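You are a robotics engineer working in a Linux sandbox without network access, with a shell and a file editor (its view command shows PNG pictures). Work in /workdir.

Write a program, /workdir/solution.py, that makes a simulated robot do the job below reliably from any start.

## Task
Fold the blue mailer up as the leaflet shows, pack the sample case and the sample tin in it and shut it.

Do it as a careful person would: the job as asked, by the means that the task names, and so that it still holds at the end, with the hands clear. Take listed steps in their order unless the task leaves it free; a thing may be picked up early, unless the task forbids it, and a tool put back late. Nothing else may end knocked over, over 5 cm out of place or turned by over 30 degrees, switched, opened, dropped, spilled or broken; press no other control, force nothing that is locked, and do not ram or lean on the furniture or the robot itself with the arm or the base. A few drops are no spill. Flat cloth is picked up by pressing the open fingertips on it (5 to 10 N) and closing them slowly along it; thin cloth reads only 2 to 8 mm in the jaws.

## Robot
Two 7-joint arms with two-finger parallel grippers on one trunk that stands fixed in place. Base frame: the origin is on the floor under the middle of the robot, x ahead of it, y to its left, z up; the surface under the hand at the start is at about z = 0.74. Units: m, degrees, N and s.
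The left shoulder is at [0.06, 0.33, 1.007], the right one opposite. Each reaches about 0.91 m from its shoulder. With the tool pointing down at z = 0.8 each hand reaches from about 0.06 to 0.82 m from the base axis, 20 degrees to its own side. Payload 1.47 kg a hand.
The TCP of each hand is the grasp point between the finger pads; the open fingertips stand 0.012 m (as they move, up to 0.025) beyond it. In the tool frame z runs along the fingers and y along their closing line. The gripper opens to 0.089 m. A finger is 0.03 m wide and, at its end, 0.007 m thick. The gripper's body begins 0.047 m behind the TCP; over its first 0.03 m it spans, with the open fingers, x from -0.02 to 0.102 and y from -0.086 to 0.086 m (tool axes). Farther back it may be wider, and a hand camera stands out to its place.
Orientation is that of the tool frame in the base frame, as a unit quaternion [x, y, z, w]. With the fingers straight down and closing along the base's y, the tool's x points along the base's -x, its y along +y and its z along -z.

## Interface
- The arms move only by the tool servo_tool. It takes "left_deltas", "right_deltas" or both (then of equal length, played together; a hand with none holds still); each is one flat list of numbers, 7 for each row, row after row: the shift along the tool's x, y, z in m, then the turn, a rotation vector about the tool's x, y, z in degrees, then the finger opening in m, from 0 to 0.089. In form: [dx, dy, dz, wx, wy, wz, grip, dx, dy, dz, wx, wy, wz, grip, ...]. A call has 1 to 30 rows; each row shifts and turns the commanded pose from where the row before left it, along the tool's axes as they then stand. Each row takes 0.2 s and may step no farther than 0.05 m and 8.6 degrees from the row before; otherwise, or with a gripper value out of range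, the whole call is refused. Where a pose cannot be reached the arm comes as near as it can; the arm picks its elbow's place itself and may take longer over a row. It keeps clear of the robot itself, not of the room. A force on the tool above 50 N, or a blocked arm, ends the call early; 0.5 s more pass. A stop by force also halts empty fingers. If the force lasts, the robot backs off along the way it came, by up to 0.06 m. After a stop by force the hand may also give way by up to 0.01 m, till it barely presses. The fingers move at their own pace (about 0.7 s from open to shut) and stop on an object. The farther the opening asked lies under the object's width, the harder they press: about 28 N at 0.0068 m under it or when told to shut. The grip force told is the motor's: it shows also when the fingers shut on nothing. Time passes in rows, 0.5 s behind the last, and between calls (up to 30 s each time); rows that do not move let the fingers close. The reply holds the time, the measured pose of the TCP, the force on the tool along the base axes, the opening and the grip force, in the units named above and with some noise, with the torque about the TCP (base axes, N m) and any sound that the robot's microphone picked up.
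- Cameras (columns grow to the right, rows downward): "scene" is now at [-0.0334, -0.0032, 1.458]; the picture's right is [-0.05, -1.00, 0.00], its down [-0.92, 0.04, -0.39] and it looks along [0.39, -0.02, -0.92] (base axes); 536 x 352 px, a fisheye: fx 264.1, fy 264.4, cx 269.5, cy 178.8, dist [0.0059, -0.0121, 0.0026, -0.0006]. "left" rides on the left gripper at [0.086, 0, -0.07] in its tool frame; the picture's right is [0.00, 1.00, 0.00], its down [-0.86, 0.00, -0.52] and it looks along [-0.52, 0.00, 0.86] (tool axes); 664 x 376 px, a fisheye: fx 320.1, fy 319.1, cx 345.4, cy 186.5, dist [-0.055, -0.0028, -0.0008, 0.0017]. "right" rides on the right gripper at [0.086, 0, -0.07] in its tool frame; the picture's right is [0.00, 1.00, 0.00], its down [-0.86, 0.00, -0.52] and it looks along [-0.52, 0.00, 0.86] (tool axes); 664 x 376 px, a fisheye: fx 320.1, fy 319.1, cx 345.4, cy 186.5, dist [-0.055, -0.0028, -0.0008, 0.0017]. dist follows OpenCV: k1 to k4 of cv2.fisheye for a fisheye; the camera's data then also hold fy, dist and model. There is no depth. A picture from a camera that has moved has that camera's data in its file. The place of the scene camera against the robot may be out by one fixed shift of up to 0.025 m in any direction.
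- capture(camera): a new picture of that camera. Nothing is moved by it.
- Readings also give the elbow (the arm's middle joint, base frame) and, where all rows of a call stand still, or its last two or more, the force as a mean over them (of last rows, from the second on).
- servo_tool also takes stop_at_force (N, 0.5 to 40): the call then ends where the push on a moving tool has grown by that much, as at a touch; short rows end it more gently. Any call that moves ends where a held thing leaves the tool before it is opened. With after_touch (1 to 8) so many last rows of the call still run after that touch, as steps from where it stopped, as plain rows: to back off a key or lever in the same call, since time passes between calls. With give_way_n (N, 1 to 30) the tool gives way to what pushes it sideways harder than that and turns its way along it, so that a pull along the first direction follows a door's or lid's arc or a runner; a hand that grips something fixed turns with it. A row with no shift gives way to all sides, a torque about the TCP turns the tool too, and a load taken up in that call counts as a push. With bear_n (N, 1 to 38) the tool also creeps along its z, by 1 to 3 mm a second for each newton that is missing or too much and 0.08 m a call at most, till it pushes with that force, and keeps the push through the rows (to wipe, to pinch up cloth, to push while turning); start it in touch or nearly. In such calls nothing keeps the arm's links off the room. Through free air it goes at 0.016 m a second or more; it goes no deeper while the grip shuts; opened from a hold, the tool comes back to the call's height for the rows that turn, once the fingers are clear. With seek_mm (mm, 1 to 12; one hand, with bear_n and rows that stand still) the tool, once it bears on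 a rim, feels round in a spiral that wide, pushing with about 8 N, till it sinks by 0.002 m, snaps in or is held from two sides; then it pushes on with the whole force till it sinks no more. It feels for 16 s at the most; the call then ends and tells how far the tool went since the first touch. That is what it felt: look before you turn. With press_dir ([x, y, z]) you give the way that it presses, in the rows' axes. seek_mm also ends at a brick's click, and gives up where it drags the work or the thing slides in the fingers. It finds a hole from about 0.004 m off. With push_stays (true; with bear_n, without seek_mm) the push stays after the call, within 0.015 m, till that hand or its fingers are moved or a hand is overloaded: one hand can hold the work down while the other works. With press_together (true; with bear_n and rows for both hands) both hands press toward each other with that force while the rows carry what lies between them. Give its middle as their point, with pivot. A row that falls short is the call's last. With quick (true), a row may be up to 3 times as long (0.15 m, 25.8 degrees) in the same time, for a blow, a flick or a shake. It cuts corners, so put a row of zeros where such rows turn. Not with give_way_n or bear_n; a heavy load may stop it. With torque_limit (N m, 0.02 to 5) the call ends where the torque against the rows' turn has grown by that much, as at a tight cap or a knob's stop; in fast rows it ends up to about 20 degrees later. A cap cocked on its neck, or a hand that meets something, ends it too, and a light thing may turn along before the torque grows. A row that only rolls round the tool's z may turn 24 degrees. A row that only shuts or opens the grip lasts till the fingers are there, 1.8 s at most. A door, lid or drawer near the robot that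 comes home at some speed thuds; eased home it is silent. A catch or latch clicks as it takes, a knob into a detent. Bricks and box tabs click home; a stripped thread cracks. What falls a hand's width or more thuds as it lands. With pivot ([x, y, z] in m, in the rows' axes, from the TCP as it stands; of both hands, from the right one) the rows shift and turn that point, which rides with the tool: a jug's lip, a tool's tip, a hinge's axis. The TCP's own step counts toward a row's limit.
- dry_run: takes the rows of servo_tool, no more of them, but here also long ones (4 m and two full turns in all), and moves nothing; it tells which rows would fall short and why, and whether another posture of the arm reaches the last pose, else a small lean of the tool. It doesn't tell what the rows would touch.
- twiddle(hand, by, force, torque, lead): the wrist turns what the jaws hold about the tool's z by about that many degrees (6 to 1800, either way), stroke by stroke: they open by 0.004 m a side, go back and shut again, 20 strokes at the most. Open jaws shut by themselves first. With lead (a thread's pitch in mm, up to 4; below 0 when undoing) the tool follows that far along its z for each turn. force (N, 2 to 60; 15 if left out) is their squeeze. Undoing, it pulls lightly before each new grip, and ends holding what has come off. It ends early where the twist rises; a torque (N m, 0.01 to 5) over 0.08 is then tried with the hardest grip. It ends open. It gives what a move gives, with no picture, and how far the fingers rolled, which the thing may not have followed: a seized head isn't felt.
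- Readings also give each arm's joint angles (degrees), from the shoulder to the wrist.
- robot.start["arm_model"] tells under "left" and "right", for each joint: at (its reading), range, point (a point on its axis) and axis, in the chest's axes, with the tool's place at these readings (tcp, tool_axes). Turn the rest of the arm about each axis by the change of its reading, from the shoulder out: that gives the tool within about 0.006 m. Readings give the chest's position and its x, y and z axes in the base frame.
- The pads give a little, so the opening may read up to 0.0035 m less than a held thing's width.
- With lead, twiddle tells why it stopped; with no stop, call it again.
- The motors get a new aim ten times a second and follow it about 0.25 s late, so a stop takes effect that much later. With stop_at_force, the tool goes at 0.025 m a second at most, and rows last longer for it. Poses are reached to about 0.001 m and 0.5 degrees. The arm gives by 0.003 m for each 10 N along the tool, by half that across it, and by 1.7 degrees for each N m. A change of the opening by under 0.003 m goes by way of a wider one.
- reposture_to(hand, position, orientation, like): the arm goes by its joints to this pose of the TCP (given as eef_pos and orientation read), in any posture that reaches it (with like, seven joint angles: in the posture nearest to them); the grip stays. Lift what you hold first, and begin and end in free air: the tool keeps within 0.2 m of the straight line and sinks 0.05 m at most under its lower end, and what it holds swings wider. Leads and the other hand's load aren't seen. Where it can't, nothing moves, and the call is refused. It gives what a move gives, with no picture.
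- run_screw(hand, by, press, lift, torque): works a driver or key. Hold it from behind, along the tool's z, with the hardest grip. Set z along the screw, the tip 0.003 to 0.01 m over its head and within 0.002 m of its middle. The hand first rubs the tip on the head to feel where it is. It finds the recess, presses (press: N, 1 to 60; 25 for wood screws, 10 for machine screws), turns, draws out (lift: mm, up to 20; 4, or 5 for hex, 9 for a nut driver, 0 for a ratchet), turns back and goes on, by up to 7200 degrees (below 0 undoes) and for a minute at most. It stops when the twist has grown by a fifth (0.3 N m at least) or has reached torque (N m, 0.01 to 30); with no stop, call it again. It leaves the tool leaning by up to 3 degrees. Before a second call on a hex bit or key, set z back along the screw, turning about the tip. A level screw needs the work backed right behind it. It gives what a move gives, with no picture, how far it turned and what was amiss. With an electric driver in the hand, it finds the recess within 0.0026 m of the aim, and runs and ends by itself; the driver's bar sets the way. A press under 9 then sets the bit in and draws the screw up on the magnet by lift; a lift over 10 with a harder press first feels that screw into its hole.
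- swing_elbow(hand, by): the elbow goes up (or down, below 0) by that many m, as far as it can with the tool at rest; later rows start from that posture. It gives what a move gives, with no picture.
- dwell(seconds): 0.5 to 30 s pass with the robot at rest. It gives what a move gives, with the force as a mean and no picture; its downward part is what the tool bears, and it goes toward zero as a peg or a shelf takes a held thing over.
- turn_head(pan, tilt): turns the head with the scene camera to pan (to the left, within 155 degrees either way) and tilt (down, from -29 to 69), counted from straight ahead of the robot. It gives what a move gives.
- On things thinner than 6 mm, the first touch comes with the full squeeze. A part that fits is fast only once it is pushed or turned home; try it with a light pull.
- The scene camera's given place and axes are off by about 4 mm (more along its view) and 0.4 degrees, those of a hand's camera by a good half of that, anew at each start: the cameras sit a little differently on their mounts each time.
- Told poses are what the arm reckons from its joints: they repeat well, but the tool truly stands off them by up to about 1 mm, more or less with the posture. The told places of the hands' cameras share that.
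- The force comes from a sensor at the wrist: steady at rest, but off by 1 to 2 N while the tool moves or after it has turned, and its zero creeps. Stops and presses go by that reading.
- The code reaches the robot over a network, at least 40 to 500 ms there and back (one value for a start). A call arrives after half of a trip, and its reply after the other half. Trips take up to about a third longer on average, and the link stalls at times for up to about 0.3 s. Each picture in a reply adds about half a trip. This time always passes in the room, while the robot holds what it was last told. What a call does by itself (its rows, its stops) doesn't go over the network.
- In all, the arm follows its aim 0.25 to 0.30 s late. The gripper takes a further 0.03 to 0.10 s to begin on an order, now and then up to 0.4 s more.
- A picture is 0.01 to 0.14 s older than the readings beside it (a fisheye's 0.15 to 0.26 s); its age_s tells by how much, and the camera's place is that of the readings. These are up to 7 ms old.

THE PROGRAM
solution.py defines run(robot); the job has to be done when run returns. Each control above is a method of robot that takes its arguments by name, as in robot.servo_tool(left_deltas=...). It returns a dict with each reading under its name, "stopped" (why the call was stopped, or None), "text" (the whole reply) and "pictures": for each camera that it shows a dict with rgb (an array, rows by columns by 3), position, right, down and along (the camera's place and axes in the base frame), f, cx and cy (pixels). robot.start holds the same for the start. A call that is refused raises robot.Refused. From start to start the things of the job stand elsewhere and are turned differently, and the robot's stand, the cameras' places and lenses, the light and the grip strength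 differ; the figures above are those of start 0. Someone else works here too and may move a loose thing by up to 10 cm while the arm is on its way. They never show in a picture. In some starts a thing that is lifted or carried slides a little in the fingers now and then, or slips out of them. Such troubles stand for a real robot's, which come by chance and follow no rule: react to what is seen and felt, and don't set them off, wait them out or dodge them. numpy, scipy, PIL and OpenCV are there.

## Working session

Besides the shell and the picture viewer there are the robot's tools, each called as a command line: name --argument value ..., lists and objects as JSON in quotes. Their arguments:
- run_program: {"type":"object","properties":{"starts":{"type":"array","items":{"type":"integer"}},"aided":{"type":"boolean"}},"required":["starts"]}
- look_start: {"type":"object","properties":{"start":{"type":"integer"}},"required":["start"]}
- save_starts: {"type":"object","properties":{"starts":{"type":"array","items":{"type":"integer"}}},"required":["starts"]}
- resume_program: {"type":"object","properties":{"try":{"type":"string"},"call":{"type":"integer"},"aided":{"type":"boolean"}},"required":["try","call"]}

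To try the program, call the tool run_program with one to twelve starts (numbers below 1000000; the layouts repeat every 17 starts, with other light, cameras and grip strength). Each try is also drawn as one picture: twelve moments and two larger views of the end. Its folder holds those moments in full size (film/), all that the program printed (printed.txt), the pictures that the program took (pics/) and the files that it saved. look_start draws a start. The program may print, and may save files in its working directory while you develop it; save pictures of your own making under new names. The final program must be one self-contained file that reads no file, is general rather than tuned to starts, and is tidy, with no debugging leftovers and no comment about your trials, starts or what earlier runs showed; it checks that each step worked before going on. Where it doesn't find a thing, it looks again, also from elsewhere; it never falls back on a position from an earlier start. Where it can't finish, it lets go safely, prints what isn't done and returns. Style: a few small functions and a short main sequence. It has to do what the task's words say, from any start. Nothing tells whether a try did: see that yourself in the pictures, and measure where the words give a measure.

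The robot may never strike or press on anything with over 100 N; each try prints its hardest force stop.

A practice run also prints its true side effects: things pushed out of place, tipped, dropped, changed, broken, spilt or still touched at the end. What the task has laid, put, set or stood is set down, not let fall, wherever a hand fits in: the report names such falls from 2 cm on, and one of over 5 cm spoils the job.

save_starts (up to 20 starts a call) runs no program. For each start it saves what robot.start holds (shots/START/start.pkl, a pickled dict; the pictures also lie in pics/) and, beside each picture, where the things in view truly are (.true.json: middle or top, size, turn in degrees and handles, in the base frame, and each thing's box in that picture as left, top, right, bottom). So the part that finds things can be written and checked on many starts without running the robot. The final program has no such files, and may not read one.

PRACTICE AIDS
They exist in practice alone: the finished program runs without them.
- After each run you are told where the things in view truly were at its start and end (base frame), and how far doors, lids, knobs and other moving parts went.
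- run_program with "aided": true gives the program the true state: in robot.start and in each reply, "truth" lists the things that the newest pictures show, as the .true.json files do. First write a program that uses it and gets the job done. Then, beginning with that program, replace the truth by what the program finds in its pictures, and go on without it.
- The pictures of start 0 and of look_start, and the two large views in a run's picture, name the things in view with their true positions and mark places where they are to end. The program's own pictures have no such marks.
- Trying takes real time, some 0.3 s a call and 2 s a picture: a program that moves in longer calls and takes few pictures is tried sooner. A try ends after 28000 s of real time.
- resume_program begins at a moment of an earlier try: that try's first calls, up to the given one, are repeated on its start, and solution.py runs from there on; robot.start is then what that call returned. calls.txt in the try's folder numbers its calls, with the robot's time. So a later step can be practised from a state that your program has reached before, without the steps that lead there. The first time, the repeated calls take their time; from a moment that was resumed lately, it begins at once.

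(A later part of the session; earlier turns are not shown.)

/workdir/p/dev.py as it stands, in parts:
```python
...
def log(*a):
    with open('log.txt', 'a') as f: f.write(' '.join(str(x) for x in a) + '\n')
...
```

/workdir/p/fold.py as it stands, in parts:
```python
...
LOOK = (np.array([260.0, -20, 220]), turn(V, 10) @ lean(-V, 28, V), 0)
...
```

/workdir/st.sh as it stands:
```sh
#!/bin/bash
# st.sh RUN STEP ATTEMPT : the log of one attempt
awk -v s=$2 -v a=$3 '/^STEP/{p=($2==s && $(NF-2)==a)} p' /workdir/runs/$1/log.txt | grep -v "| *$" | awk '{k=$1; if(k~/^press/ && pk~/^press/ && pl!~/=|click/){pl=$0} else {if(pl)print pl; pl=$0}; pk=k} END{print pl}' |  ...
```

run_program --starts '[1,2,3,5,8,9,10,12,13]' --aided true

```text
start 1: the program ran to its end; ended at 1269 s after 550 calls; force stops 0; side effects: none; picture: runs/038_start1/film.png
truly, at the start (base frame, m): blue mailer middle [0.528, -0.083, 0.741], turned -67.0 degrees; sample case middle [0.554, -0.393, 0.749], turned -35.0 degrees; blue mailer inside top [0.532, -0.082, 0.743], turned -67.0 degrees; sample tin middle [0.689, 0.225, 0.749], turned -91.0 degrees; blue mailer left inner wall middle [0.452, 0.095, 0.741], turned to 0.0 degrees (shut 90.0, open 0.0); blue mailer left wall top middle [0.465, 0.064, 0.741], turned to 0.0 degrees (shut 90.0, open 0.0); blue mailer right front ear middle [0.496, -0.221, 0.741], turned to -0.0 degrees (shut 90.0, open 0.0); blue mailer left outer wall middle [0.479, 0.031, 0.741], turned to -0.0 degrees (shut 90.0, open 0.0); blue mailer left back ear middle [0.561, 0.054, 0.741], turned to 0.0 degrees (shut 90.0, open 0.0); blue mailer right inner wall middle [0.605, -0.262, 0.741], turned to 0.0 degrees (shut 90.0, open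 0.0); blue mailer left front ear middle [0.406, -0.012, 0.741], turned to -0.0 degrees (shut 90.0, open 0.0); blue mailer right wall top middle [0.591, -0.23, 0.741], turned to 0.0 degrees (shut 90.0, open 0.0); blue mailer right outer wall middle [0.578, -0.198, 0.741], turned to -0.0 degrees (shut 90.0, open 0.0); blue mailer front wall middle [0.45, -0.117, 0.741], turned to 0.0 degrees (shut 90.0, open 0.0); blue mailer left lid wing middle [0.643, 0.08, 0.741], turned to 0.0 degrees (shut 90.0, open 0.0); blue mailer back wall middle [0.607, -0.05, 0.741], turned to -0.0 degrees (shut 90.0, open 0.0)
truly, at the end (base frame, m): blue mailer left wall top middle [0.51, 0.078, 0.804], turned to 93.1 degrees (shut 90.0, open 0.0); blue mailer right wall top middle [0.513, -0.102, 0.804], turned to 92.2 degrees (shut 90.0, open 0.0); blue mailer left outer wall middle [0.51, 0.082, 0.773], turned to 89.6 degrees (shut 90.0, open 0.0); blue mailer right outer wall middle [0.513, -0.106, 0.773], turned to 89.6 degrees (shut 90.0, open 0.0); blue mailer left inner wall middle [0.51, 0.074, 0.773], turned to 86.2 degrees (shut 90.0, open 0.0); blue mailer right inner wall middle [0.513, -0.098, 0.773], turned to 87.1 degrees (shut 90.0, open 0.0); blue mailer left lid wing middle [0.511, 0.067, 0.779], turned to 97.7 degrees (shut 90.0, open 0.0); blue mailer right lid wing middle [0.514, -0.091, 0.779], turned to 97.4 degrees (shut 90.0, open 0.0); blue mailer lid middle [0.512, -0.012, 0.802], turned to 91.3 degrees (shut 90.0, open 0.0); blue mailer back wall middle [0.565, -0.011, 0.773], turned to 91.2 degrees (shut 90.0, open 0.0); blue mailer front wall middle [0.457, -0.013, 0.773], turned to 88.6 degrees (shut 90.0, open 0.0)
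truly, parts that move: blue mailer left inner wall turns from 90 (shut) to 0 (open) degrees: 0 at the start, 0 to 108.5 on the way, 86.2 at the end; blue mailer left wall top turns from 90 (shut) to 0 (open) degrees: 0 at the start, -0.2 to 94.7 on the way, 93.1 at the end; blue mailer right front ear turns from 90 (shut) to 0 (open) degrees: -0 at the start, -46.9 to 159.1 on the way, 89.5 at the end; blue mailer left outer wall turns from 90 (shut) to 0 (open) degrees: -0 at the start, -0.1 to 90.4 on the way, 89.6 at the end; blue mailer left back ear turns from 90 (shut) to 0 (open) degrees: 0 at the start, -63.7 to 156.6 on the way, 89.7 at the end; blue mailer right inner wall turns from 90 (shut) to 0 (open) degrees: 0 at the start, 0 to 108.8 on the way, 87.1 at the end; blue mailer left front ear turns from 90 (shut) to 0 (open) degrees: -0 at the start, -46.9 to 157.3 on the way, 89.8 at the end; blue mailer right wall top turns from 90 (shut) to 0 (open) degrees: 0 at the start, -0.4 to 98.3 on the way, 92.2 at the end
The mailer is folded, packed and shut.

start 2: the program ran to its end; ended at 1097 s after 527 calls; force stops 0; side effects: none; picture: runs/038_start2/film.png
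truly, at the start (base frame, m): blue mailer middle [0.574, 0.002, 0.741], turned -138.0 degrees; sample case middle [0.724, -0.35, 0.749], turned 158.0 degrees; blue mailer inside top [0.577, -0.001, 0.743], turned -138.0 degrees; sample tin middle [0.619, 0.27, 0.749], turned -131.0 degrees; blue mailer front wall middle [0.517, 0.065, 0.741], turned to 0.0 degrees (shut 90.0, open 0.0); blue mailer right back ear middle [0.546, -0.137, 0.741], turned to 0.0 degrees (shut 90.0, open 0.0); blue mailer right lid wing middle [0.609, -0.195, 0.741], turned to 0.0 degrees (shut 90.0, open 0.0); blue mailer right inner wall middle [0.43, -0.128, 0.741], turned to 0.0 degrees (shut 90.0, open 0.0); blue mailer right wall top middle [0.455, -0.105, 0.741], turned to 0.0 degrees (shut 90.0, open 0.0); blue mailer right front ear middle [0.433, -0.012, 0.741], turned to -0.0 degrees (shut 90.0, open 0.0); blue mailer right outer wall middle [0.481, -0.082, 0.741], turned to -0.0 degrees (shut 90.0, open 0.0); blue mailer left front ear middle [0.602, 0.14, 0.741], turned to -0.0 degrees (shut 90.0, open 0.0); blue mailer back wall middle [0.631, -0.062, 0.741], turned to -0.0 degrees (shut 90.0, open 0.0); blue mailer lid middle [0.687, -0.124, 0.741], turned to -0.0 degrees (shut 90.0, open 0.0); blue mailer left outer wall middle [0.667, 0.085, 0.741], turned to -0.0 degrees (shut 90.0, open 0.0); blue mailer tuck flap middle [0.741, -0.184, 0.741], turned to -0.0 degrees (shut 90.0, open 0.0)
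truly, at the end (base frame, m): blue mailer right wall top middle [0.53, -0.089, 0.804], turned to 93.1 degrees (shut 90.0, open 0.0); blue mailer left wall top middle [0.523, 0.091, 0.804], turned to 92.5 degrees (shut 90.0, open 0.0); blue mailer right outer wall middle [0.53, -0.093, 0.773], turned to 89.6 degrees (shut 90.0, open 0.0); blue mailer left outer wall middle [0.523, 0.094, 0.773], turned to 89.6 degrees (shut 90.0, open 0.0); blue mailer right inner wall middle [0.53, -0.085, 0.773], turned to 86.2 degrees (shut 90.0, open 0.0); blue mailer right lid wing middle [0.531, -0.077, 0.779], turned to 99.5 degrees (shut 90.0, open 0.0); blue mailer left lid wing middle [0.525, 0.082, 0.779], turned to 92.6 degrees (shut 90.0, open 0.0); blue mailer left inner wall middle [0.523, 0.087, 0.773], turned to 86.8 degrees (shut 90.0, open 0.0); blue mailer lid middle [0.527, 0.001, 0.802], turned to 91.3 degrees (shut 90.0, open 0.0); blue mailer tuck flap middle [0.475, -0.001, 0.772], turned to 88.2 degrees (shut 90.0, open 0.0); blue mailer front wall middle [0.471, -0.001, 0.773], turned to 86.1 degrees (shut 90.0, open 0.0); blue mailer back wall middle [0.58, 0.003, 0.773], turned to 91.2 degrees (shut 90.0, open 0.0)
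truly, parts that move: blue mailer front wall turns from 90 (shut) to 0 (open) degrees: 0 at the start, 0 to 154.1 on the way, 86.1 at the end; blue mailer right back ear turns from 90 (shut) to 0 (open) degrees: 0 at the start, -67.7 to 157.1 on the way, 89.5 at the end; blue mailer right lid wing turns from 90 (shut) to 0 (open) degrees: 0 at the start, 0 to 167.4 on the way, 99.5 at the end; blue mailer right inner wall turns from 90 (shut) to 0 (open) degrees: 0 at the start, 0 to 109.6 on the way, 86.2 at the end; blue mailer right wall top turns from 90 (shut) to 0 (open) degrees: 0 at the start, 0 to 98.8 on the way, 93.1 at the end; blue mailer right front ear turns from 90 (shut) to 0 (open) degrees: -0 at the start, -55.8 to 158.5 on the way, 89.5 at the end; blue mailer right outer wall turns from 90 (shut) to 0 (open) degrees: -0 at the start, -0.1 to 90.4 on the way, 89.6 at the end; blue mailer left front ear turns from 90 (shut) to 0 (open) degrees: -0 at the start, -55.8 to 157.5 on the way, 89.6 at the end
The mailer is folded, packed and shut.

start 3: the program ran to its end; ended at 1146 s after 573 calls; force stops 0; side effects: none; picture: runs/038_start3/film.png
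truly, at the start (base frame, m): blue mailer middle [0.69, 0.029, 0.741], turned 61.0 degrees; sample case middle [0.678, -0.218, 0.749], turned 99.0 degrees; blue mailer inside top [0.686, 0.031, 0.743], turned 61.0 degrees; sample tin middle [0.74, 0.364, 0.749], turned 138.0 degrees; plywood slab middle [0.659, -0.868, 0.758], turned -1.0 degrees; plastic moulding middle [0.689, -0.873, 0.779], turned -115.0 degrees; plasterboard slab middle [0.655, -0.881, 0.746], turned -13.0 degrees; old slat middle [0.696, -0.871, 0.77], turned -109.0 degrees; insulation chunk middle [0.495, -1.0, 0.756], turned -75.0 degrees
truly, at the end (base frame, m): blue mailer right wall top middle [0.514, -0.096, 0.804], turned to 93.3 degrees (shut 90.0, open 0.0); blue mailer left wall top middle [0.517, 0.085, 0.804], turned to 92.5 degrees (shut 90.0, open 0.0); blue mailer right outer wall middle [0.514, -0.099, 0.773], turned to 89.6 degrees (shut 90.0, open 0.0); blue mailer left outer wall middle [0.517, 0.088, 0.773], turned to 89.6 degrees (shut 90.0, open 0.0); blue mailer right inner wall middle [0.514, -0.092, 0.773], turned to 86.1 degrees (shut 90.0, open 0.0); blue mailer right lid wing middle [0.516, -0.084, 0.779], turned to 99.6 degrees (shut 90.0, open 0.0); blue mailer left inner wall middle [0.517, 0.081, 0.773], turned to 86.8 degrees (shut 90.0, open 0.0); blue mailer left lid wing middle [0.518, 0.073, 0.779], turned to 98.7 degrees (shut 90.0, open 0.0); blue mailer lid middle [0.516, -0.005, 0.802], turned to 91.3 degrees (shut 90.0, open 0.0); blue mailer back wall middle [0.569, -0.006, 0.773], turned to 91.2 degrees (shut 90.0, open 0.0); blue mailer front wall middle [0.46, -0.004, 0.773], turned to 87.4 degrees (shut 90.0, open 0.0)
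truly, parts that move: blue mailer right lid wing turns from 90 (shut) to 0 (open) degrees: 0 at the start, 0 to 170.3 on the way, 99.6 at the end; blue mailer tuck flap turns from 90 (shut) to 0 (open) degrees: -0 at the start, -0 to 112.5 on the way, 88.3 at the end; blue mailer left inner wall turns from 90 (shut) to 0 (open) degrees: 0 at the start, 0 to 108.5 on the way, 86.8 at the end; blue mailer lid turns from 90 (shut) to 0 (open) degrees: -0 at the start, -65.2 to 91.3 on the way, 91.3 at the end; blue mailer right back ear turns from 90 (shut) to 0 (open) degrees: 0 at the start, -68.3 to 157.7 on the way, 89.5 at the end; blue mailer left wall top turns from 90 (shut) to 0 (open) degrees: 0 at the start, -0.5 to 99 on the way, 92.5 at the end; blue mailer left outer wall turns from 90 (shut) to 0 (open) degrees: -0 at the start, -0.1 to 90.4 on the way, 89.6 at the end; blue mailer left back ear turns from 90 (shut) to 0 (open) degrees: 0 at the start, -68.3 to 155.3 on the way, 89.5 at the end
The mailer is folded, packed and shut.

start 5: the program ran to its end; ended at 1091 s after 529 calls; force stops 0; side effects: none; picture: runs/038_start5/film.png
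truly, at the start (base frame, m): blue mailer middle [0.574, -0.057, 0.741], turned -73.0 degrees; sample case middle [0.767, -0.424, 0.749], turned -123.0 degrees; blue mailer inside top [0.578, -0.056, 0.743], turned -73.0 degrees; sample tin middle [0.767, 0.364, 0.749], turned -154.0 degrees
truly, at the end (base frame, m): blue mailer right wall top middle [0.553, -0.095, 0.804], turned to 92.7 degrees (shut 90.0, open 0.0); blue mailer left wall top middle [0.541, 0.085, 0.804], turned to 93.0 degrees (shut 90.0, open 0.0); blue mailer right outer wall middle [0.553, -0.098, 0.773], turned to 89.6 degrees (shut 90.0, open 0.0); blue mailer left outer wall middle [0.541, 0.089, 0.773], turned to 89.6 degrees (shut 90.0, open 0.0); blue mailer right inner wall middle [0.553, -0.091, 0.773], turned to 86.7 degrees (shut 90.0, open 0.0); blue mailer right lid wing middle [0.553, -0.083, 0.779], turned to 97.1 degrees (shut 90.0, open 0.0); blue mailer left inner wall middle [0.541, 0.082, 0.773], turned to 86.4 degrees (shut 90.0, open 0.0); blue mailer left lid wing middle [0.543, 0.074, 0.779], turned to 97.3 degrees (shut 90.0, open 0.0); blue mailer lid middle [0.547, -0.005, 0.802], turned to 91.3 degrees (shut 90.0, open 0.0); blue mailer back wall middle [0.6, -0.001, 0.773], turned to 91.2 degrees (shut 90.0, open 0.0); blue mailer front wall middle [0.492, -0.008, 0.773], turned to 87.4 degrees (shut 90.0, open 0.0)
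truly, parts that move: blue mailer right front ear turns from 90 (shut) to 0 (open) degrees: -0 at the start, -68 to 155.7 on the way, 89.5 at the end; blue mailer right inner wall turns from 90 (shut) to 0 (open) degrees: 0 at the start, 0 to 106 on the way, 86.7 at the end; blue mailer right wall top turns from 90 (shut) to 0 (open) degrees: 0 at the start, -0.5 to 99 on the way, 92.7 at the end; blue mailer right outer wall turns from 90 (shut) to 0 (open) degrees: -0 at the start, -0.1 to 90.4 on the way, 89.6 at the end; blue mailer left inner wall turns from 90 (shut) to 0 (open) degrees: 0 at the start, 0 to 107.4 on the way, 86.4 at the end; blue mailer left wall top turns from 90 (shut) to 0 (open) degrees: 0 at the start, -0.1 to 99 on the way, 93 at the end; blue mailer front wall turns from 90 (shut) to 0 (open) degrees: -0 at the start, -0 to 157.8 on the way, 87.4 at the end; blue mailer left back ear turns from 90 (shut) to 0 (open) degrees: 0 at the start, -68.8 to 157.3 on the way, 89.5 at the end
The mailer is folded, packed and shut.

start 8: the program ran to its end; ended at 1327 s after 610 calls; force stops 0; side effects: none; picture: runs/038_start8/film.png
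truly, at the start (base frame, m): blue mailer middle [0.517, -0.091, 0.741], turned -92.0 degrees; sample case middle [0.544, -0.394, 0.749], turned -86.0 degrees; blue mailer inside top [0.521, -0.091, 0.743], turned -92.0 degrees; sample tin middle [0.657, 0.201, 0.749], turned -97.0 degrees; blue mailer right front ear middle [0.429, -0.201, 0.741], turned to -0.0 degrees (shut 90.0, open 0.0); blue mailer right inner wall middle [0.51, -0.285, 0.741], turned to 0.0 degrees (shut 90.0, open 0.0); blue mailer right wall top middle [0.511, -0.25, 0.741], turned to 0.0 degrees (shut 90.0, open 0.0); blue mailer right outer wall middle [0.512, -0.215, 0.741], turned to -0.0 degrees (shut 90.0, open 0.0); blue mailer front wall middle [0.432, -0.087, 0.741], turned to 0.0 degrees (shut 90.0, open 0.0); blue mailer right back ear middle [0.597, -0.208, 0.741], turned to 0.0 degrees (shut 90.0, open 0.0); blue mailer back wall middle [0.603, -0.094, 0.741], turned to -0.0 degrees (shut 90.0, open 0.0)
truly, at the end (base frame, m): blue mailer right wall top middle [0.506, -0.086, 0.804], turned to 92.9 degrees (shut 90.0, open 0.0); blue mailer left wall top middle [0.494, 0.094, 0.804], turned to 92.8 degrees (shut 90.0, open 0.0); blue mailer right outer wall middle [0.506, -0.09, 0.773], turned to 89.6 degrees (shut 90.0, open 0.0); blue mailer right inner wall middle [0.505, -0.083, 0.773], turned to 86.5 degrees (shut 90.0, open 0.0); blue mailer right lid wing middle [0.506, -0.075, 0.779], turned to 98.2 degrees (shut 90.0, open 0.0); blue mailer left outer wall middle [0.494, 0.097, 0.773], turned to 89.6 degrees (shut 90.0, open 0.0); blue mailer left inner wall middle [0.494, 0.09, 0.773], turned to 86.5 degrees (shut 90.0, open 0.0); blue mailer left lid wing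 middle [0.496, 0.082, 0.779], turned to 98.2 degrees (shut 90.0, open 0.0); blue mailer lid middle [0.5, 0.004, 0.802], turned to 91.3 degrees (shut 90.0, open 0.0); blue mailer tuck flap middle [0.448, 0.0, 0.772], turned to 88.2 degrees (shut 90.0, open 0.0); blue mailer front wall middle [0.444, 0.0, 0.773], turned to 86.5 degrees (shut 90.0, open 0.0); blue mailer back wall middle [0.553, 0.007, 0.773], turned to 91.2 degrees (shut 90.0, open 0.0)
truly, parts that move: blue mailer right front ear turns from 90 (shut) to 0 (open) degrees: -0 at the start, -58.9 to 156.2 on the way, 89.5 at the end; blue mailer right inner wall turns from 90 (shut) to 0 (open) degrees: 0 at the start, 0 to 109.5 on the way, 86.5 at the end; blue mailer right wall top turns from 90 (shut) to 0 (open) degrees: 0 at the start, -0.7 to 99.1 on the way, 92.9 at the end; blue mailer right outer wall turns from 90 (shut) to 0 (open) degrees: -0 at the start, -0.1 to 90.4 on the way, 89.6 at the end; blue mailer front wall turns from 90 (shut) to 0 (open) degrees: 0 at the start, 0 to 155.1 on the way, 86.5 at the end; blue mailer right back ear turns from 90 (shut) to 0 (open) degrees: 0 at the start, -67.9 to 157.3 on the way, 89.5 at the end; blue mailer back wall turns from 90 (shut) to 0 (open) degrees: -0 at the start, -0 to 157.9 on the way, 91.2 at the end; blue mailer right lid wing turns from 90 (shut) to 0 (open) degrees: 0 at the start, 0 to 167 on the way, 98.2 at the end
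The mailer is folded, packed and shut.

start 9: the program ran to its end; ended at 1305 s after 585 calls; force stops 0; side effects: none; picture: runs/038_start9/film.png
truly, at the start (base frame, m): blue mailer middle [0.477, -0.093, 0.741], turned 29.0 degrees; sample case middle [0.497, -0.286, 0.749], turned -118.0 degrees; blue mailer inside top [0.475, -0.089, 0.743], turned 29.0 degrees; sample tin middle [0.492, 0.232, 0.749], turned 134.0 degrees; blue mailer front wall middle [0.517, -0.167, 0.741], turned to 0.0 degrees (shut 90.0, open 0.0); blue mailer left front ear middle [0.417, -0.221, 0.741], turned to -0.0 degrees (shut 90.0, open 0.0); blue mailer right front ear middle [0.617, -0.112, 0.741], turned to -0.0 degrees (shut 90.0, open 0.0); blue mailer left outer wall middle [0.367, -0.152, 0.741], turned to -0.0 degrees (shut 90.0, open 0.0); blue mailer left wall top middle [0.336, -0.169, 0.741], turned to 0.0 degrees (shut 90.0, open 0.0); blue mailer right outer wall middle [0.586, -0.033, 0.741], turned to -0.0 degrees (shut 90.0, open 0.0); blue mailer left inner wall middle [0.306, -0.186, 0.741], turned to 0.0 degrees (shut 90.0, open 0.0); blue mailer tuck flap middle [0.357, 0.127, 0.741], turned to -0.0 degrees (shut 90.0, open 0.0); blue mailer lid middle [0.395, 0.056, 0.741], turned to -0.0 degrees (shut 90.0, open 0.0); leaflet middle [0.818, -0.109, 0.873], turned -93.0 degrees; blue mailer right wall top middle [0.617, -0.016, 0.741], turned to 0.0 degrees (shut 90.0, open 0.0); blue mailer right lid wing middle [0.488, 0.107, 0.741], turned to 0.0 degrees (shut 90.0, open 0.0)
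truly, at the end (base frame, m): blue mailer left wall top middle [0.479, 0.08, 0.804], turned to 93.1 degrees (shut 90.0, open 0.0); blue mailer right wall top middle [0.481, -0.101, 0.805], turned to 90.3 degrees (shut 90.0, open 0.0); blue mailer left outer wall middle [0.478, 0.083, 0.773], turned to 89.6 degrees (shut 90.0, open 0.0); blue mailer right outer wall middle [0.481, -0.104, 0.773], turned to 89.6 degrees (shut 90.0, open 0.0); blue mailer left inner wall middle [0.479, 0.076, 0.773], turned to 86.2 degrees (shut 90.0, open 0.0); blue mailer left lid wing middle [0.48, 0.068, 0.779], turned to 98.2 degrees (shut 90.0, open 0.0); blue mailer right inner wall middle [0.481, -0.097, 0.774], turned to 89.0 degrees (shut 90.0, open 0.0); blue mailer right lid wing middle [0.482, -0.09, 0.779], turned to 97.6 degrees (shut 90.0, open 0.0); blue mailer lid middle [0.48, -0.011, 0.802], turned to 91.3 degrees (shut 90.0, open 0.0); blue mailer back wall middle [0.533, -0.01, 0.773], turned to 91.2 degrees (shut 90.0, open 0.0); blue mailer front wall middle [0.425, -0.011, 0.773], turned to 88.3 degrees (shut 90.0, open 0.0); leaflet middle [0.818, -0.109, 0.873], turned -93.0 degrees
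truly, parts that move: blue mailer front wall turns from 90 (shut) to 0 (open) degrees: 0 at the start, 0 to 153.5 on the way, 88.3 at the end; blue mailer left front ear turns from 90 (shut) to 0 (open) degrees: -0 at the start, -53.8 to 158 on the way, 89.6 at the end; blue mailer right front ear turns from 90 (shut) to 0 (open) degrees: -0 at the start, -53.8 to 155.3 on the way, 89.5 at the end; blue mailer left outer wall turns from 90 (shut) to 0 (open) degrees: -0 at the start, -0.1 to 90.4 on the way, 89.6 at the end; blue mailer left wall top turns from 90 (shut) to 0 (open) degrees: 0 at the start, -0.2 to 99.3 on the way, 93.1 at the end; blue mailer right outer wall turns from 90 (shut) to 0 (open) degrees: -0 at the start, -0.1 to 90.4 on the way, 89.6 at the end; blue mailer left inner wall turns from 90 (shut) to 0 (open) degrees: 0 at the start, 0 to 110.2 on the way, 86.2 at the end; blue mailer tuck flap turns from 90 (shut) to 0 (open) degrees: -0 at the start, -0 to 111.8 on the way, 88.3 at the end
The mailer is folded, packed and shut.

start 10: the program ran to its end; ended at 1168 s after 502 calls; force stops 0; side effects: none; picture: runs/038_start10/film.png
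truly, at the start (base frame, m): blue mailer middle [0.562, -0.114, 0.741], turned 154.0 degrees; sample case middle [0.492, -0.48, 0.749], turned 8.0 degrees; blue mailer inside top [0.56, -0.117, 0.743], turned 154.0 degrees; sample tin middle [0.683, 0.192, 0.749], turned -119.0 degrees; blue mailer right lid wing middle [0.393, -0.22, 0.741], turned to 0.0 degrees (shut 90.0, open 0.0); blue mailer lid middle [0.488, -0.266, 0.741], turned to -0.0 degrees (shut 90.0, open 0.0); blue mailer right back ear middle [0.423, -0.14, 0.741], turned to 0.0 degrees (shut 90.0, open 0.0); blue mailer tuck flap middle [0.453, -0.338, 0.741], turned to -0.0 degrees (shut 90.0, open 0.0); blue mailer back wall middle [0.525, -0.191, 0.741], turned to -0.0 degrees (shut 90.0, open 0.0); blue mailer right outer wall middle [0.449, -0.059, 0.741], turned to -0.0 degrees (shut 90.0, open 0.0); blue mailer right wall top middle [0.418, -0.044, 0.741], turned to 0.0 degrees (shut 90.0, open 0.0); blue mailer left lid wing middle [0.583, -0.312, 0.741], turned to 0.0 degrees (shut 90.0, open 0.0); blue mailer right inner wall middle [0.387, -0.029, 0.741], turned to 0.0 degrees (shut 90.0, open 0.0); blue mailer left back ear middle [0.628, -0.239, 0.741], turned to 0.0 degrees (shut 90.0, open 0.0); blue mailer right front ear middle [0.496, 0.012, 0.741], turned to -0.0 degrees (shut 90.0, open 0.0); blue mailer front wall middle [0.599, -0.037, 0.741], turned to 0.0 degrees (shut 90.0, open 0.0)
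truly, at the end (base frame, m): blue mailer middle [0.52, -0.005, 0.741], turned -92.0 degrees; sample case middle [0.492, -0.48, 0.749], turned 8.0 degrees; blue mailer inside top [0.524, -0.005, 0.743], turned -92.0 degrees; sample tin middle [0.622, 0.48, 0.749], turned -119.0 degrees; blue mailer right lid wing middle [0.574, -0.111, 0.857], turned to 17.7 degrees (shut 90.0, open 0.0); blue mailer left lid wing middle [0.565, 0.073, 0.861], turned to 97.6 degrees (shut 90.0, open 0.0); blue mailer left wall top middle [0.523, 0.085, 0.804], turned to 93.2 degrees (shut 90.0, open 0.0); blue mailer right wall top middle [0.517, -0.095, 0.804], turned to 93.6 degrees (shut 90.0, open 0.0); blue mailer left outer wall middle [0.523, 0.089, 0.773], turned to 89.6 degrees (shut 90.0, open 0.0); blue mailer right outer wall middle [0.517, -0.098, 0.773], turned to 89.6 degrees (shut 90.0, open 0.0); blue mailer left inner wall middle [0.523, 0.082, 0.773], turned to 86.2 degrees (shut 90.0, open 0.0); blue mailer left front ear middle [0.492, 0.086, 0.772], turned to 89.5 degrees (shut 90.0, open 0.0); blue mailer right back ear middle [0.547, -0.096, 0.772], turned to 89.5 degrees (shut 90.0, open 0.0); blue mailer right inner wall middle [0.517, -0.091, 0.773], turned to 85.7 degrees (shut 90.0, open 0.0); blue mailer tuck flap middle [0.601, -0.008, 0.934], turned to 0.0 degrees (shut 90.0, open 0.0); blue mailer right front ear middle [0.486, -0.094, 0.772], turned to 89.5 degrees (shut 90.0, open 0.0)
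truly, parts that move: blue mailer right lid wing turns from 90 (shut) to 0 (open) degrees: 0 at the start, 0 to 38.9 on the way, 17.7 at the end; blue mailer lid turns from 90 (shut) to 0 (open) degrees: -0 at the start, -67.1 to 5.7 on the way, -12.1 at the end; blue mailer right back ear turns from 90 (shut) to 0 (open) degrees: 0 at the start, -68.2 to 154.9 on the way, 89.5 at the end; blue mailer tuck flap turns from 90 (shut) to 0 (open) degrees: -0 at the start, -0 to -0 on the way, 0 at the end; blue mailer back wall turns from 90 (shut) to 0 (open) degrees: -0 at the start, -0 to 157.9 on the way, 90.1 at the end; blue mailer right outer wall turns from 90 (shut) to 0 (open) degrees: -0 at the start, -0.1 to 90.4 on the way, 89.6 at the end; blue mailer right wall top turns from 90 (shut) to 0 (open) degrees: 0 at the start, -0.6 to 99.2 on the way, 93.6 at the end; blue mailer left lid wing turns from 90 (shut) to 0 (open) degrees: 0 at the start, 0 to 166.2 on the way, 97.6 at the end
Could not 17: dev stop. Not done: 17; 18; 19; 20; 21; 22.

start 12: the program ran to its end; ended at 1194 s after 572 calls; force stops 0; side effects: none; picture: runs/038_start12/film.png
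truly, at the start (base frame, m): blue mailer middle [0.507, -0.112, 0.741], turned -68.0 degrees; sample case middle [0.468, -0.44, 0.749], turned 178.0 degrees; blue mailer inside top [0.51, -0.111, 0.743], turned -68.0 degrees; sample tin middle [0.486, 0.216, 0.749], turned -115.0 degrees; blue mailer right front ear middle [0.472, -0.249, 0.741], turned to -0.0 degrees (shut 90.0, open 0.0); blue mailer right wall top middle [0.568, -0.26, 0.741], turned to 0.0 degrees (shut 90.0, open 0.0); blue mailer right inner wall middle [0.581, -0.292, 0.741], turned to 0.0 degrees (shut 90.0, open 0.0); blue mailer right outer wall middle [0.554, -0.228, 0.741], turned to -0.0 degrees (shut 90.0, open 0.0); blue mailer front wall middle [0.428, -0.145, 0.741], turned to 0.0 degrees (shut 90.0, open 0.0); blue mailer left inner wall middle [0.433, 0.067, 0.741], turned to 0.0 degrees (shut 90.0, open 0.0); blue mailer left wall top middle [0.446, 0.036, 0.741], turned to 0.0 degrees (shut 90.0, open 0.0); blue mailer left back ear middle [0.541, 0.025, 0.741], turned to 0.0 degrees (shut 90.0, open 0.0); blue mailer left outer wall middle [0.459, 0.003, 0.741], turned to -0.0 degrees (shut 90.0, open 0.0); blue mailer left lid wing middle [0.623, 0.05, 0.741], turned to 0.0 degrees (shut 90.0, open 0.0); blue mailer right back ear middle [0.628, -0.185, 0.741], turned to 0.0 degrees (shut 90.0, open 0.0); blue mailer left front ear middle [0.385, -0.039, 0.741], turned to -0.0 degrees (shut 90.0, open 0.0)
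truly, at the end (base frame, m): blue mailer right wall top middle [0.535, -0.097, 0.804], turned to 92.6 degrees (shut 90.0, open 0.0); blue mailer left wall top middle [0.532, 0.083, 0.804], turned to 92.9 degrees (shut 90.0, open 0.0); blue mailer right outer wall middle [0.535, -0.101, 0.773], turned to 89.6 degrees (shut 90.0, open 0.0); blue mailer left outer wall middle [0.531, 0.086, 0.773], turned to 89.6 degrees (shut 90.0, open 0.0); blue mailer left lid wing middle [0.533, 0.073, 0.779], turned to 95.6 degrees (shut 90.0, open 0.0); blue mailer right inner wall middle [0.535, -0.093, 0.773], turned to 86.7 degrees (shut 90.0, open 0.0); blue mailer left inner wall middle [0.532, 0.079, 0.773], turned to 86.4 degrees (shut 90.0, open 0.0); blue mailer right lid wing middle [0.536, -0.086, 0.779], turned to 97.1 degrees (shut 90.0, open 0.0); blue mailer lid middle [0.534, -0.007, 0.802], turned to 91.3 degrees (shut 90.0, open 0.0); blue mailer back wall middle [0.587, -0.006, 0.773], turned to 91.2 degrees (shut 90.0, open 0.0); blue mailer front wall middle [0.479, -0.008, 0.773], turned to 89.0 degrees (shut 90.0, open 0.0); leaflet middle [0.892, 0.064, 0.873], turned -78.0 degrees
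truly, parts that move: blue mailer right front ear turns from 90 (shut) to 0 (open) degrees: -0 at the start, -65.3 to 157.4 on the way, 89.5 at the end; blue mailer right wall top turns from 90 (shut) to 0 (open) degrees: 0 at the start, -0.3 to 99.4 on the way, 92.6 at the end; blue mailer right inner wall turns from 90 (shut) to 0 (open) degrees: 0 at the start, 0 to 109.6 on the way, 86.7 at the end; blue mailer right outer wall turns from 90 (shut) to 0 (open) degrees: -0 at the start, -0.1 to 90.4 on the way, 89.6 at the end; blue mailer front wall turns from 90 (shut) to 0 (open) degrees: 0 at the start, 0 to 157.1 on the way, 89 at the end; blue mailer left inner wall turns from 90 (shut) to 0 (open) degrees: 0 at the start, 0 to 109.3 on the way, 86.4 at the end; blue mailer left wall top turns from 90 (shut) to 0 (open) degrees: 0 at the start, -0.2 to 98 on the way, 92.9 at the end; blue mailer left back ear turns from 90 (shut) to 0 (open) degrees: 0 at the start, -67.7 to 155.9 on the way, 89.5 at the end
The mailer is folded, packed and shut.

start 13: the program ran to its end; ended at 861 s after 407 calls; force stops 1, the hardest at 50 N; side effects: sample mailer right side is still touched; sample mailer right inner is still touched; picture: runs/038_start13/film.png
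truly, at the start (base frame, m): blue mailer middle [0.597, -0.028, 0.741], turned 143.0 degrees; sample case middle [0.725, -0.355, 0.749], turned -106.0 degrees; blue mailer inside top [0.594, -0.031, 0.743], turned 143.0 degrees; sample tin middle [0.464, 0.376, 0.749], turned 141.0 degrees; blue mailer right inner wall middle [0.442, 0.09, 0.741], turned to 0.0 degrees (shut 90.0, open 0.0); blue mailer right wall top middle [0.47, 0.069, 0.741], turned to 0.0 degrees (shut 90.0, open 0.0); blue mailer right front ear middle [0.557, 0.108, 0.741], turned to -0.0 degrees (shut 90.0, open 0.0); blue mailer right outer wall middle [0.497, 0.048, 0.741], turned to -0.0 degrees (shut 90.0, open 0.0); blue mailer right back ear middle [0.455, -0.026, 0.741], turned to 0.0 degrees (shut 90.0, open 0.0); blue mailer front wall middle [0.648, 0.04, 0.741], turned to 0.0 degrees (shut 90.0, open 0.0); plywood slab middle [0.609, -0.818, 0.758], turned -1.0 degrees; blue mailer right lid wing middle [0.41, -0.099, 0.741], turned to 0.0 degrees (shut 90.0, open 0.0); plastic moulding middle [0.639, -0.823, 0.779], turned -115.0 degrees; plasterboard slab middle [0.605, -0.831, 0.746], turned -13.0 degrees; blue mailer back wall middle [0.545, -0.096, 0.741], turned to -0.0 degrees (shut 90.0, open 0.0); insulation chunk middle [0.445, -0.95, 0.756], turned -75.0 degrees
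truly, at the end (base frame, m): blue mailer middle [0.654, -0.246, 0.898], turned -78.0 degrees; sample case middle [0.618, -0.479, 0.749], turned -111.0 degrees; blue mailer inside top [0.658, -0.245, 0.896], turned -78.0 degrees; sample tin middle [0.491, 0.48, 0.749], turned 141.0 degrees; blue mailer right front ear middle [0.668, -0.326, 0.958], turned to 91.2 degrees (shut 90.0, open 0.0); blue mailer right wall top middle [0.714, -0.318, 0.961], turned to 35.1 degrees (shut 90.0, open 0.0); blue mailer right inner wall middle [0.696, -0.306, 0.941], turned to 113.5 degrees (shut 90.0, open 0.0); blue mailer right outer wall middle [0.693, -0.328, 0.936], turned to 89.4 degrees (shut 90.0, open 0.0); blue mailer right back ear middle [0.728, -0.321, 0.911], turned to 89.2 degrees (shut 90.0, open 0.0); blue mailer front wall middle [0.629, -0.241, 0.958], turned to 82.9 degrees (shut 90.0, open 0.0); blue mailer back wall middle [0.722, -0.234, 0.877], turned to 68.9 degrees (shut 90.0, open 0.0); blue mailer right lid wing middle [0.822, -0.315, 0.907], turned to 18.6 degrees (shut 90.0, open 0.0); blue mailer lid middle [0.799, -0.216, 0.884], turned to -35.8 degrees (shut 90.0, open 0.0); blue mailer left front ear middle [0.63, -0.152, 0.93], turned to 89.2 degrees (shut 90.0, open 0.0); blue mailer left back ear middle [0.69, -0.147, 0.883], turned to 88.8 degrees (shut 90.0, open 0.0); blue mailer left outer wall middle [0.642, -0.127, 0.895], turned to 39.9 degrees (shut 90.0, open 0.0)
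truly, parts that move: blue mailer right inner wall turns from 90 (shut) to 0 (open) degrees: 0 at the start, 0 to 113.6 on the way, 113.5 at the end; blue mailer right wall top turns from 90 (shut) to 0 (open) degrees: 0 at the start, 0 to 46.2 on the way, 35.1 at the end; blue mailer right front ear turns from 90 (shut) to 0 (open) degrees: -0 at the start, -54.3 to 157.5 on the way, 91.2 at the end; blue mailer right outer wall turns from 90 (shut) to 0 (open) degrees: -0 at the start, -0.1 to 90.5 on the way, 89.4 at the end; blue mailer right back ear turns from 90 (shut) to 0 (open) degrees: 0 at the start, -68.3 to 156.8 on the way, 89.2 at the end; blue mailer front wall turns from 90 (shut) to 0 (open) degrees: 0 at the start, 0 to 153.7 on the way, 82.9 at the end; blue mailer right lid wing turns from 90 (shut) to 0 (open) degrees: 0 at the start, 0 to 41.7 on the way, 18.6 at the end; blue mailer back wall turns from 90 (shut) to 0 (open) degrees: -0 at the start, -0 to 158 on the way, 68.9 at the end
Could not 14: the mailer can't be made out. Not done: 14; 15; 16; 17; 18; 19; 20; 21; 22.
```

```bash
cd /workdir; cat > rt.sh <<'EOF'
#!/bin/bash
# only the attempts that had to be repeated: rt.sh NNN
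for d in /workdir/runs/$1_*; do echo "== $(basename $d)"; grep -v "^  " $d/log.txt | grep -v -E "held thing left the tool; the commanded pose is now|stops so far" | sed -E 's/^STEP ([0-9]+) .* ([0-9]) #([0-9]+) t.*/@\1 #\3/; s/^LOOK #[0-9]+ //; s/ bad0.00[0-9]//; s/ [0-9]s / /' | tr '\n' ' ' | sed 's/ @/\n@/g' | awk '{if($1==k)print p; k=$1; p=$0} END{if(k!="@22")print p}' | cut -c1-${2:-170}; done
EOF
chmod +x rt.sh; ./rt.sh 038; ./st.sh 038_start13 14 0 | head -24; ./st.sh 038_start10 17 0 | grep -v -E "^(press|pin)"
```

```text
== 038_start1
@15 #324 3,518,-0 lbe=90 lfe=102 lo=52 lt=31 li=60 ERR 0.8,2.0,0.0 lfe+13 lt-21 li+23 ri+4
== 038_start10
@14 #304 3,524,-2 rbe=90 rfe=93 ro=50 rt=90 ri=12 ERR 1.2,0.8,-0.0 lfe+9 lt-4 li+6 rbe+4 rfe+4 rt+32 ri-24
@17 #431 EXC Blocked('the mailer has moved') 7,523,-2  ERR 1.9,2.2,-0.2 li+4 ri+4
@17 #448 EXC Blocked('the mailer has moved') 7,523,-2  ERR 1.7,2.3,-0.1 li+4 ri+4
@17 #465 EXC Blocked('the mailer has moved') 7,523,-2  ERR 1.9,2.8,-0.1 li+4 ri+4
@17 #483 EXC Blocked('the mailer has moved') 7,523,-2  ERR 1.8,3.0,-0.1 li+4 ri+4
@17 #501 
== 038_start12
@6 #113 3,410,3 front=21 lfe=-6 rfe=-9 ERR 0.7,-0.2,-0.0 front+19 lfe-6 rfe-9
@6 #136 EXC Blocked('the mailer has moved') 3,410,3  ERR 0.7,-0.0,-0.0 front+15 lfe-5 rfe-7
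== 038_start13
@14 #331 4,548,-5 rbe=96 rfe=91 ro=51 rt=64 ri=30 ERR -0.2,1.1,0.3 lbe+4 lfe+5 lt+4 rbe+4 rt+35 ri-37
@14 #364 ! 386 roll_side stopped in row 4 (left hand): the force on the tool passed its limit at 50 N (the readings EXC Blocked('stopped in row 4 (left hand): the force o
== 038_start2
== 038_start3
== 038_start5
== 038_start8
@15 #333 -10,506,2 lbe=90 lfe=99 lo=50 lt=95 li=4 ERR -0.7,-0.1,0.5 lfe+11 lt+37 li-32 ri+4
@19 #467 -13,501,3  ERR -1.0,0.5,0.4 lfe+7 lt-4 li+4 rt-4 ri+4
@19 #488 -13,501,3 bad0.010  ERR -0.9,1.1,0.3 tuck-4 lfe+8 lt-4 li+4 rt-4 ri+4
== 038_start9
@1 #24 94,476,119  ERR 1.1,-0.5,-0.0 
@22 #545 11,480,1 lid=81 tuck=100
STEP 14 lock the right side wall 0 #331
pin_base #332 L 63,-1,127 F-3,3,-1 g0 | 0,-2,-1 
pin_base #333 L 63,-0,21 F-3,3,-1 g0 | 0,-1,-0 
pin_base #334 L 64,0,6 F-3,3,-1 g0 | 0,-1,-0 
press #340 L 62,2,3 F2,-3,23 g0 | 1,0,-0 
roll_side #343 L 61,3,3 F1,-2,23 g0 R 248,-3,49 F-2,1,-0 g54 | 1,0,-0 
roll_side #344 L 61,3,3 F1,-2,23 g0 R 173,-3,49 F-1,1,-0 g54 | 1,0,-0 ro=48 
roll_side #345 L 61,3,3 F0,-1,22 g0 R 81,4,52 F3,-3,26 g38 | 1,1,-0 front=83 ro=90 rt=46 ri=95 
roll_side #346 L 61,3,3 F1,-1,22 g0 R 81,9,36 F-0,11,20 g46 | 1,0,-0 rbe=89 rt=41 ri=104 
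roll_side #347 L 60,3,3 F-2,0,21 g0 R 82,7,35 F-9,11,13 g46 | 3,-1,-1 rt=39 ri=106 
roll_side #348 L 59,2,3 F-3,0,21 g0 R 83,7,35 F-8,8,15 g46 | 3,-1,-1 rt=36 ri=109 
roll_side #349 L 59,2,3 F-3,-1,22 g0 R 83,6,34 F-11,10,12 g46 | 4,-2,-1 
roll_side #350 L 58,2,3 F-3,-1,21 g0 R 84,6,34 F-10,9,12 g46 | 4,-2,-1 rt=34 ri=111 
roll_side #351 L 58,2,2 F-4,-1,21 g0 R 84,5,33 F-12,8,10 g46 | 5,-2,-2 
roll_side #352 L 57,2,2 F-4,-1,21 g0 R 85,5,33 F-11,7,11 g46 | 5,-2,-2 rt=32 
roll_side #353 L 56,1,3 F-3,2,2 g0 R 89,1,73 F1,-3,8 g31 | 6,-5,-3 ro=61 rt=39 ri=74 
! 353 roll_side stopped in row 6 (right hand): the held thing left the tool; the commanded pose is now the
take_stock #354 L 56,1,3 F-3,2,0 g0 R 86,2,72 F-1,-2,15 g32 | 6,-5,-3 rbe=103 ro=67 rt=37 
roll_side #355 L 57,1,3 F-3,3,-0 g0 R 91,1,74 F0,-1,2 g30 | 5,-5,-3 rt=34 ri=78 
! 355 roll_side stopped in row 4 (right hand): the held thing left the tool; the commanded pose is now the
take_stock #356 L 56,1,3 F-2,3,-0 g0 R 91,2,74 F0,-1,3 g30 | 6,-5,-3 
roll_side #357 L 56,2,3 F-4,-3,20 g0 R 91,-1,89 F0,0,0 g30 | 6,-5,-3 rbe=92 ro=50 rt=29 ri=67 
LOOK #364 4,548,-5 bad0.000 3s rbe=96 rfe=91 ro=51 rt=64 ri=30 ERR -0.2,1.1,0.3 lbe+4 lfe+5 lt+4 rbe+4 rt+35 ri-37
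STEP 17 fold in the right wing 0 #431
EXC Blocked('the mailer has moved')
LOOK #448 7,523,-2 bad0.003 1s  ERR 1.9,2.2,-0.2 li+4 ri+4
```

```bash
cd /workdir && for k in "1 15" "10 14" "8 15"; do set -- $k; ./st.sh 038_start$1 $2 0 | grep -E "STEP|roll_side" | sed -n '1p;4,12p' | sed -E 's/roll_side //'; done; echo; grep -h -E "front=" runs/038_start13/log.txt | sed -E 's/:[0-9]+ (#[0-9]+) t.*\|/ \1/' | cut -c1-110 | head -12; echo; for s in 1 2 3 5 8 9 10 12; do echo -n "$s: "; grep -A0 "roll_side" runs/038_start$s/log.txt | grep -E ":$(grep -n 'arms.wait(3)' solution.py | sed -n 3p | cut -d: -f1) " | sed -E 's/.*[LR] ([0-9]+),[-0-9]+,(2[0-9]) F([-0-9,]+) g([0-9]+).*/u\1 F\3 g\4;/' | tr '\n' ' '; echo; done
```

```text
STEP 15 lock the left side wall 0 #324
#337 L 86,4,45 F6,3,15 g34 R 89,0,65 F2,-1,18 g0 | -1,-1,0 lo=90 lt=28 li=62 
#338 L 87,4,30 F8,2,19 g35 R 89,0,65 F2,-1,18 g0 | -1,-1,0 lt=68 li=51 
#339 L 89,4,30 F1,5,11 g34 R 89,0,65 F2,-1,19 g0 | -1,-2,0 lo=88 lt=74 li=48 
#340 L 89,3,30 F1,5,11 g34 R 89,0,65 F2,-1,19 g0 | -1,-2,0 
#341 L 90,3,29 F0,4,10 g34 R 89,0,65 F2,-2,19 g0 | -1,-2,0 lbe=89 lfe=89 lt=86 li=42 
#342 L 90,3,29 F0,4,10 g34 R 89,0,65 F2,-2,19 g0 | -1,-2,0 
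#343 L 91,2,29 F-3,3,8 g34 R 89,0,65 F1,-2,19 g0 | -2,-2,0 lt=89 li=37 
#344 L 91,2,29 F-3,3,8 g34 R 89,0,65 F1,-2,19 g0 | -2,-3,0 
#345 L 88,2,31 F1,-3,5 g35 R 89,0,66 F1,-1,4 g0 | -1,-2,0 lt=82 
STEP 14 lock the right side wall 0 #304
#319 L 62,1,3 F0,1,21 g0 R 79,2,48 F1,-2,17 g33 | -2,-0,0 rbe=90 ro=90 rt=99 ri=60 
#320 L 62,1,3 F0,1,21 g0 R 77,6,36 F-3,6,19 g43 | -2,-0,0 
#321 L 61,1,3 F-1,0,21 g0 R 78,5,36 F-12,7,13 g43 | -0,-2,-0 ri=62 
#322 L 61,1,3 F-2,-0,21 g0 R 79,4,36 F-12,8,12 g43 | 0,-2,-0 
#323 L 60,0,3 F-2,-0,21 g0 R 79,4,36 F-13,7,12 g43 | 0,-2,-0 
#324 L 60,0,3 F-2,-0,21 g0 R 79,4,36 F-13,6,12 g44 | 1,-2,-0 
#325 L 59,-0,3 F-4,0,20 g0 R 80,4,35 F-14,6,10 g44 | 2,-2,-0 
#326 L 59,-0,3 F-4,-0,21 g0 R 80,4,35 F-14,7,10 g44 | 2,-2,-1 
#327 L 58,-1,4 F-2,1,2 g0 R 89,-0,71 F1,-1,3 g30 | 3,-4,-1 rbe=87 ro=64 rt=68 ri=46 
STEP 15 lock the left side wall 0 #333
#346 L 80,3,49 F4,-4,25 g34 R 89,1,66 F1,1,17 g0 | 1,1,-0 lbe=90 lfe=90 lo=90 lt=100 li=59 
#347 L 79,9,34 F0,9,19 g44 R 89,0,66 F1,0,18 g0 | 1,1,-0 li=62 
#348 L 80,6,33 F-10,8,13 g45 R 88,0,66 F-1,-1,18 g0 | -1,-1,0 
#349 L 81,5,33 F-10,8,13 g45 R 87,-0,66 F-1,-1,18 g0 | -1,-1,0 
#350 L 81,5,32 F-12,7,12 g45 R 87,-0,65 F-2,-1,18 g0 | -2,-2,1 
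#351 L 82,5,32 F-11,7,12 g45 R 86,-1,65 F-2,-1,17 g0 | -2,-2,1 
#352 L 82,4,32 F-13,6,10 g45 R 86,-1,66 F-3,-1,17 g0 | -3,-2,0 
#353 L 82,4,32 F-13,6,10 g45 R 86,-1,66 F-3,-1,17 g0 | -3,-2,0 
#354 L 91,-0,89 F1,1,-0 g30 R 88,-1,66 F-0,0,3 g0 | -6,-2,-0 tilt5 lo=73 lt=64 li=37 

  crease_front_wall #163 3,4,1 back=88 front=56 
  crease_front_wall #164 3,4,1 front=144 lfe=-19 rfe=-19 
  insist #165 3,4,1 front=149 lfe=-35 rfe=-35 
  insist #166 3,4,1 front=152 lfe=-48 rfe=-48 
  crease_front_wall #168 3,4,1 front=91 lfe=-29 rfe=-29 
LOOK #176 3,461,2 bad0.000 2s front=91 lfe=-22 rfe=-27 ERR 0.2,1.2,0.3 lfe+7
  fold_flap_in #201 1,0,-0 front=94 rfe=34 
  fold_flap_in #203 1,2,0 front=85 rfe=158 
  fold_flap_in #205 1,2,0 front=88 rfe=92 
  fold_flap_in #248 -2,2,-0 front=92 lfe=31 
  fold_flap_in #250 -2,3,-1 front=83 lfe=160 
  fold_flap_in #252 -2,3,-1 front=85 lfe=94 

1: u90 F-3,0,0 g9;   roll_side:683 #340 t790 L 89,3,30 F1,5,11 g34 R 89,0,65 F2,-1,19 g0 | -1,-2,0  u90 F0,4,10 g34; u91 F-3,3,8 g34; u91 F0,-0,-1 g9; 
2: u92 F1,-0,4 g9; u90 F0,-1,3 g9; 
3: u90 F-2,-1,2 g9; u91 F-2,1,2 g9; 
5: u90 F-3,-2,2 g9; u92 F4,-0,0 g10; 
8: u92 F4,-0,5 g10;   roll_side:683 #349 t780 L 81,5,33 F-10,8,13 g45 R 87,-0,66 F-1,-1,18 g0 | -1,-1,0    roll_side:683 #351 t786 L 82,5,32 F-11,7,12 g45 R 86,-1,65 F-2,-1,17 g0 | -2,-2,1    roll_side:683 #353 t792 L 82,4,32 F-13,6,10 g45 R 86,-1,66 F-3,-1,17 g0 | -3,-2,0  u91 F-0,1,2 g9; 
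9: u89 F-5,-1,5 g9; u93 F3,-1,1 g9; 
10:   roll_side:683 #322 t785 L 61,1,3 F-2,-0,21 g0 R 79,4,36 F-12,8,12 g43 | 0,-2,-0    roll_side:683 #324 t792 L 60,0,3 F-2,-0,21 g0 R 79,4,36 F-13,6,12 g44 | 1,-2,-0    roll_side:683 #326 t798 L 59,-0,3 F-4,-0,21 g0 R 80,4,35 F-14,7,10 g44 | 2,-2,-1  u90 F1,-2,-1 g10; u92 F2,-1,4 g10; 
12: u91 F-0,-0,4 g9; u91 F-2,-1,4 g9; 
```

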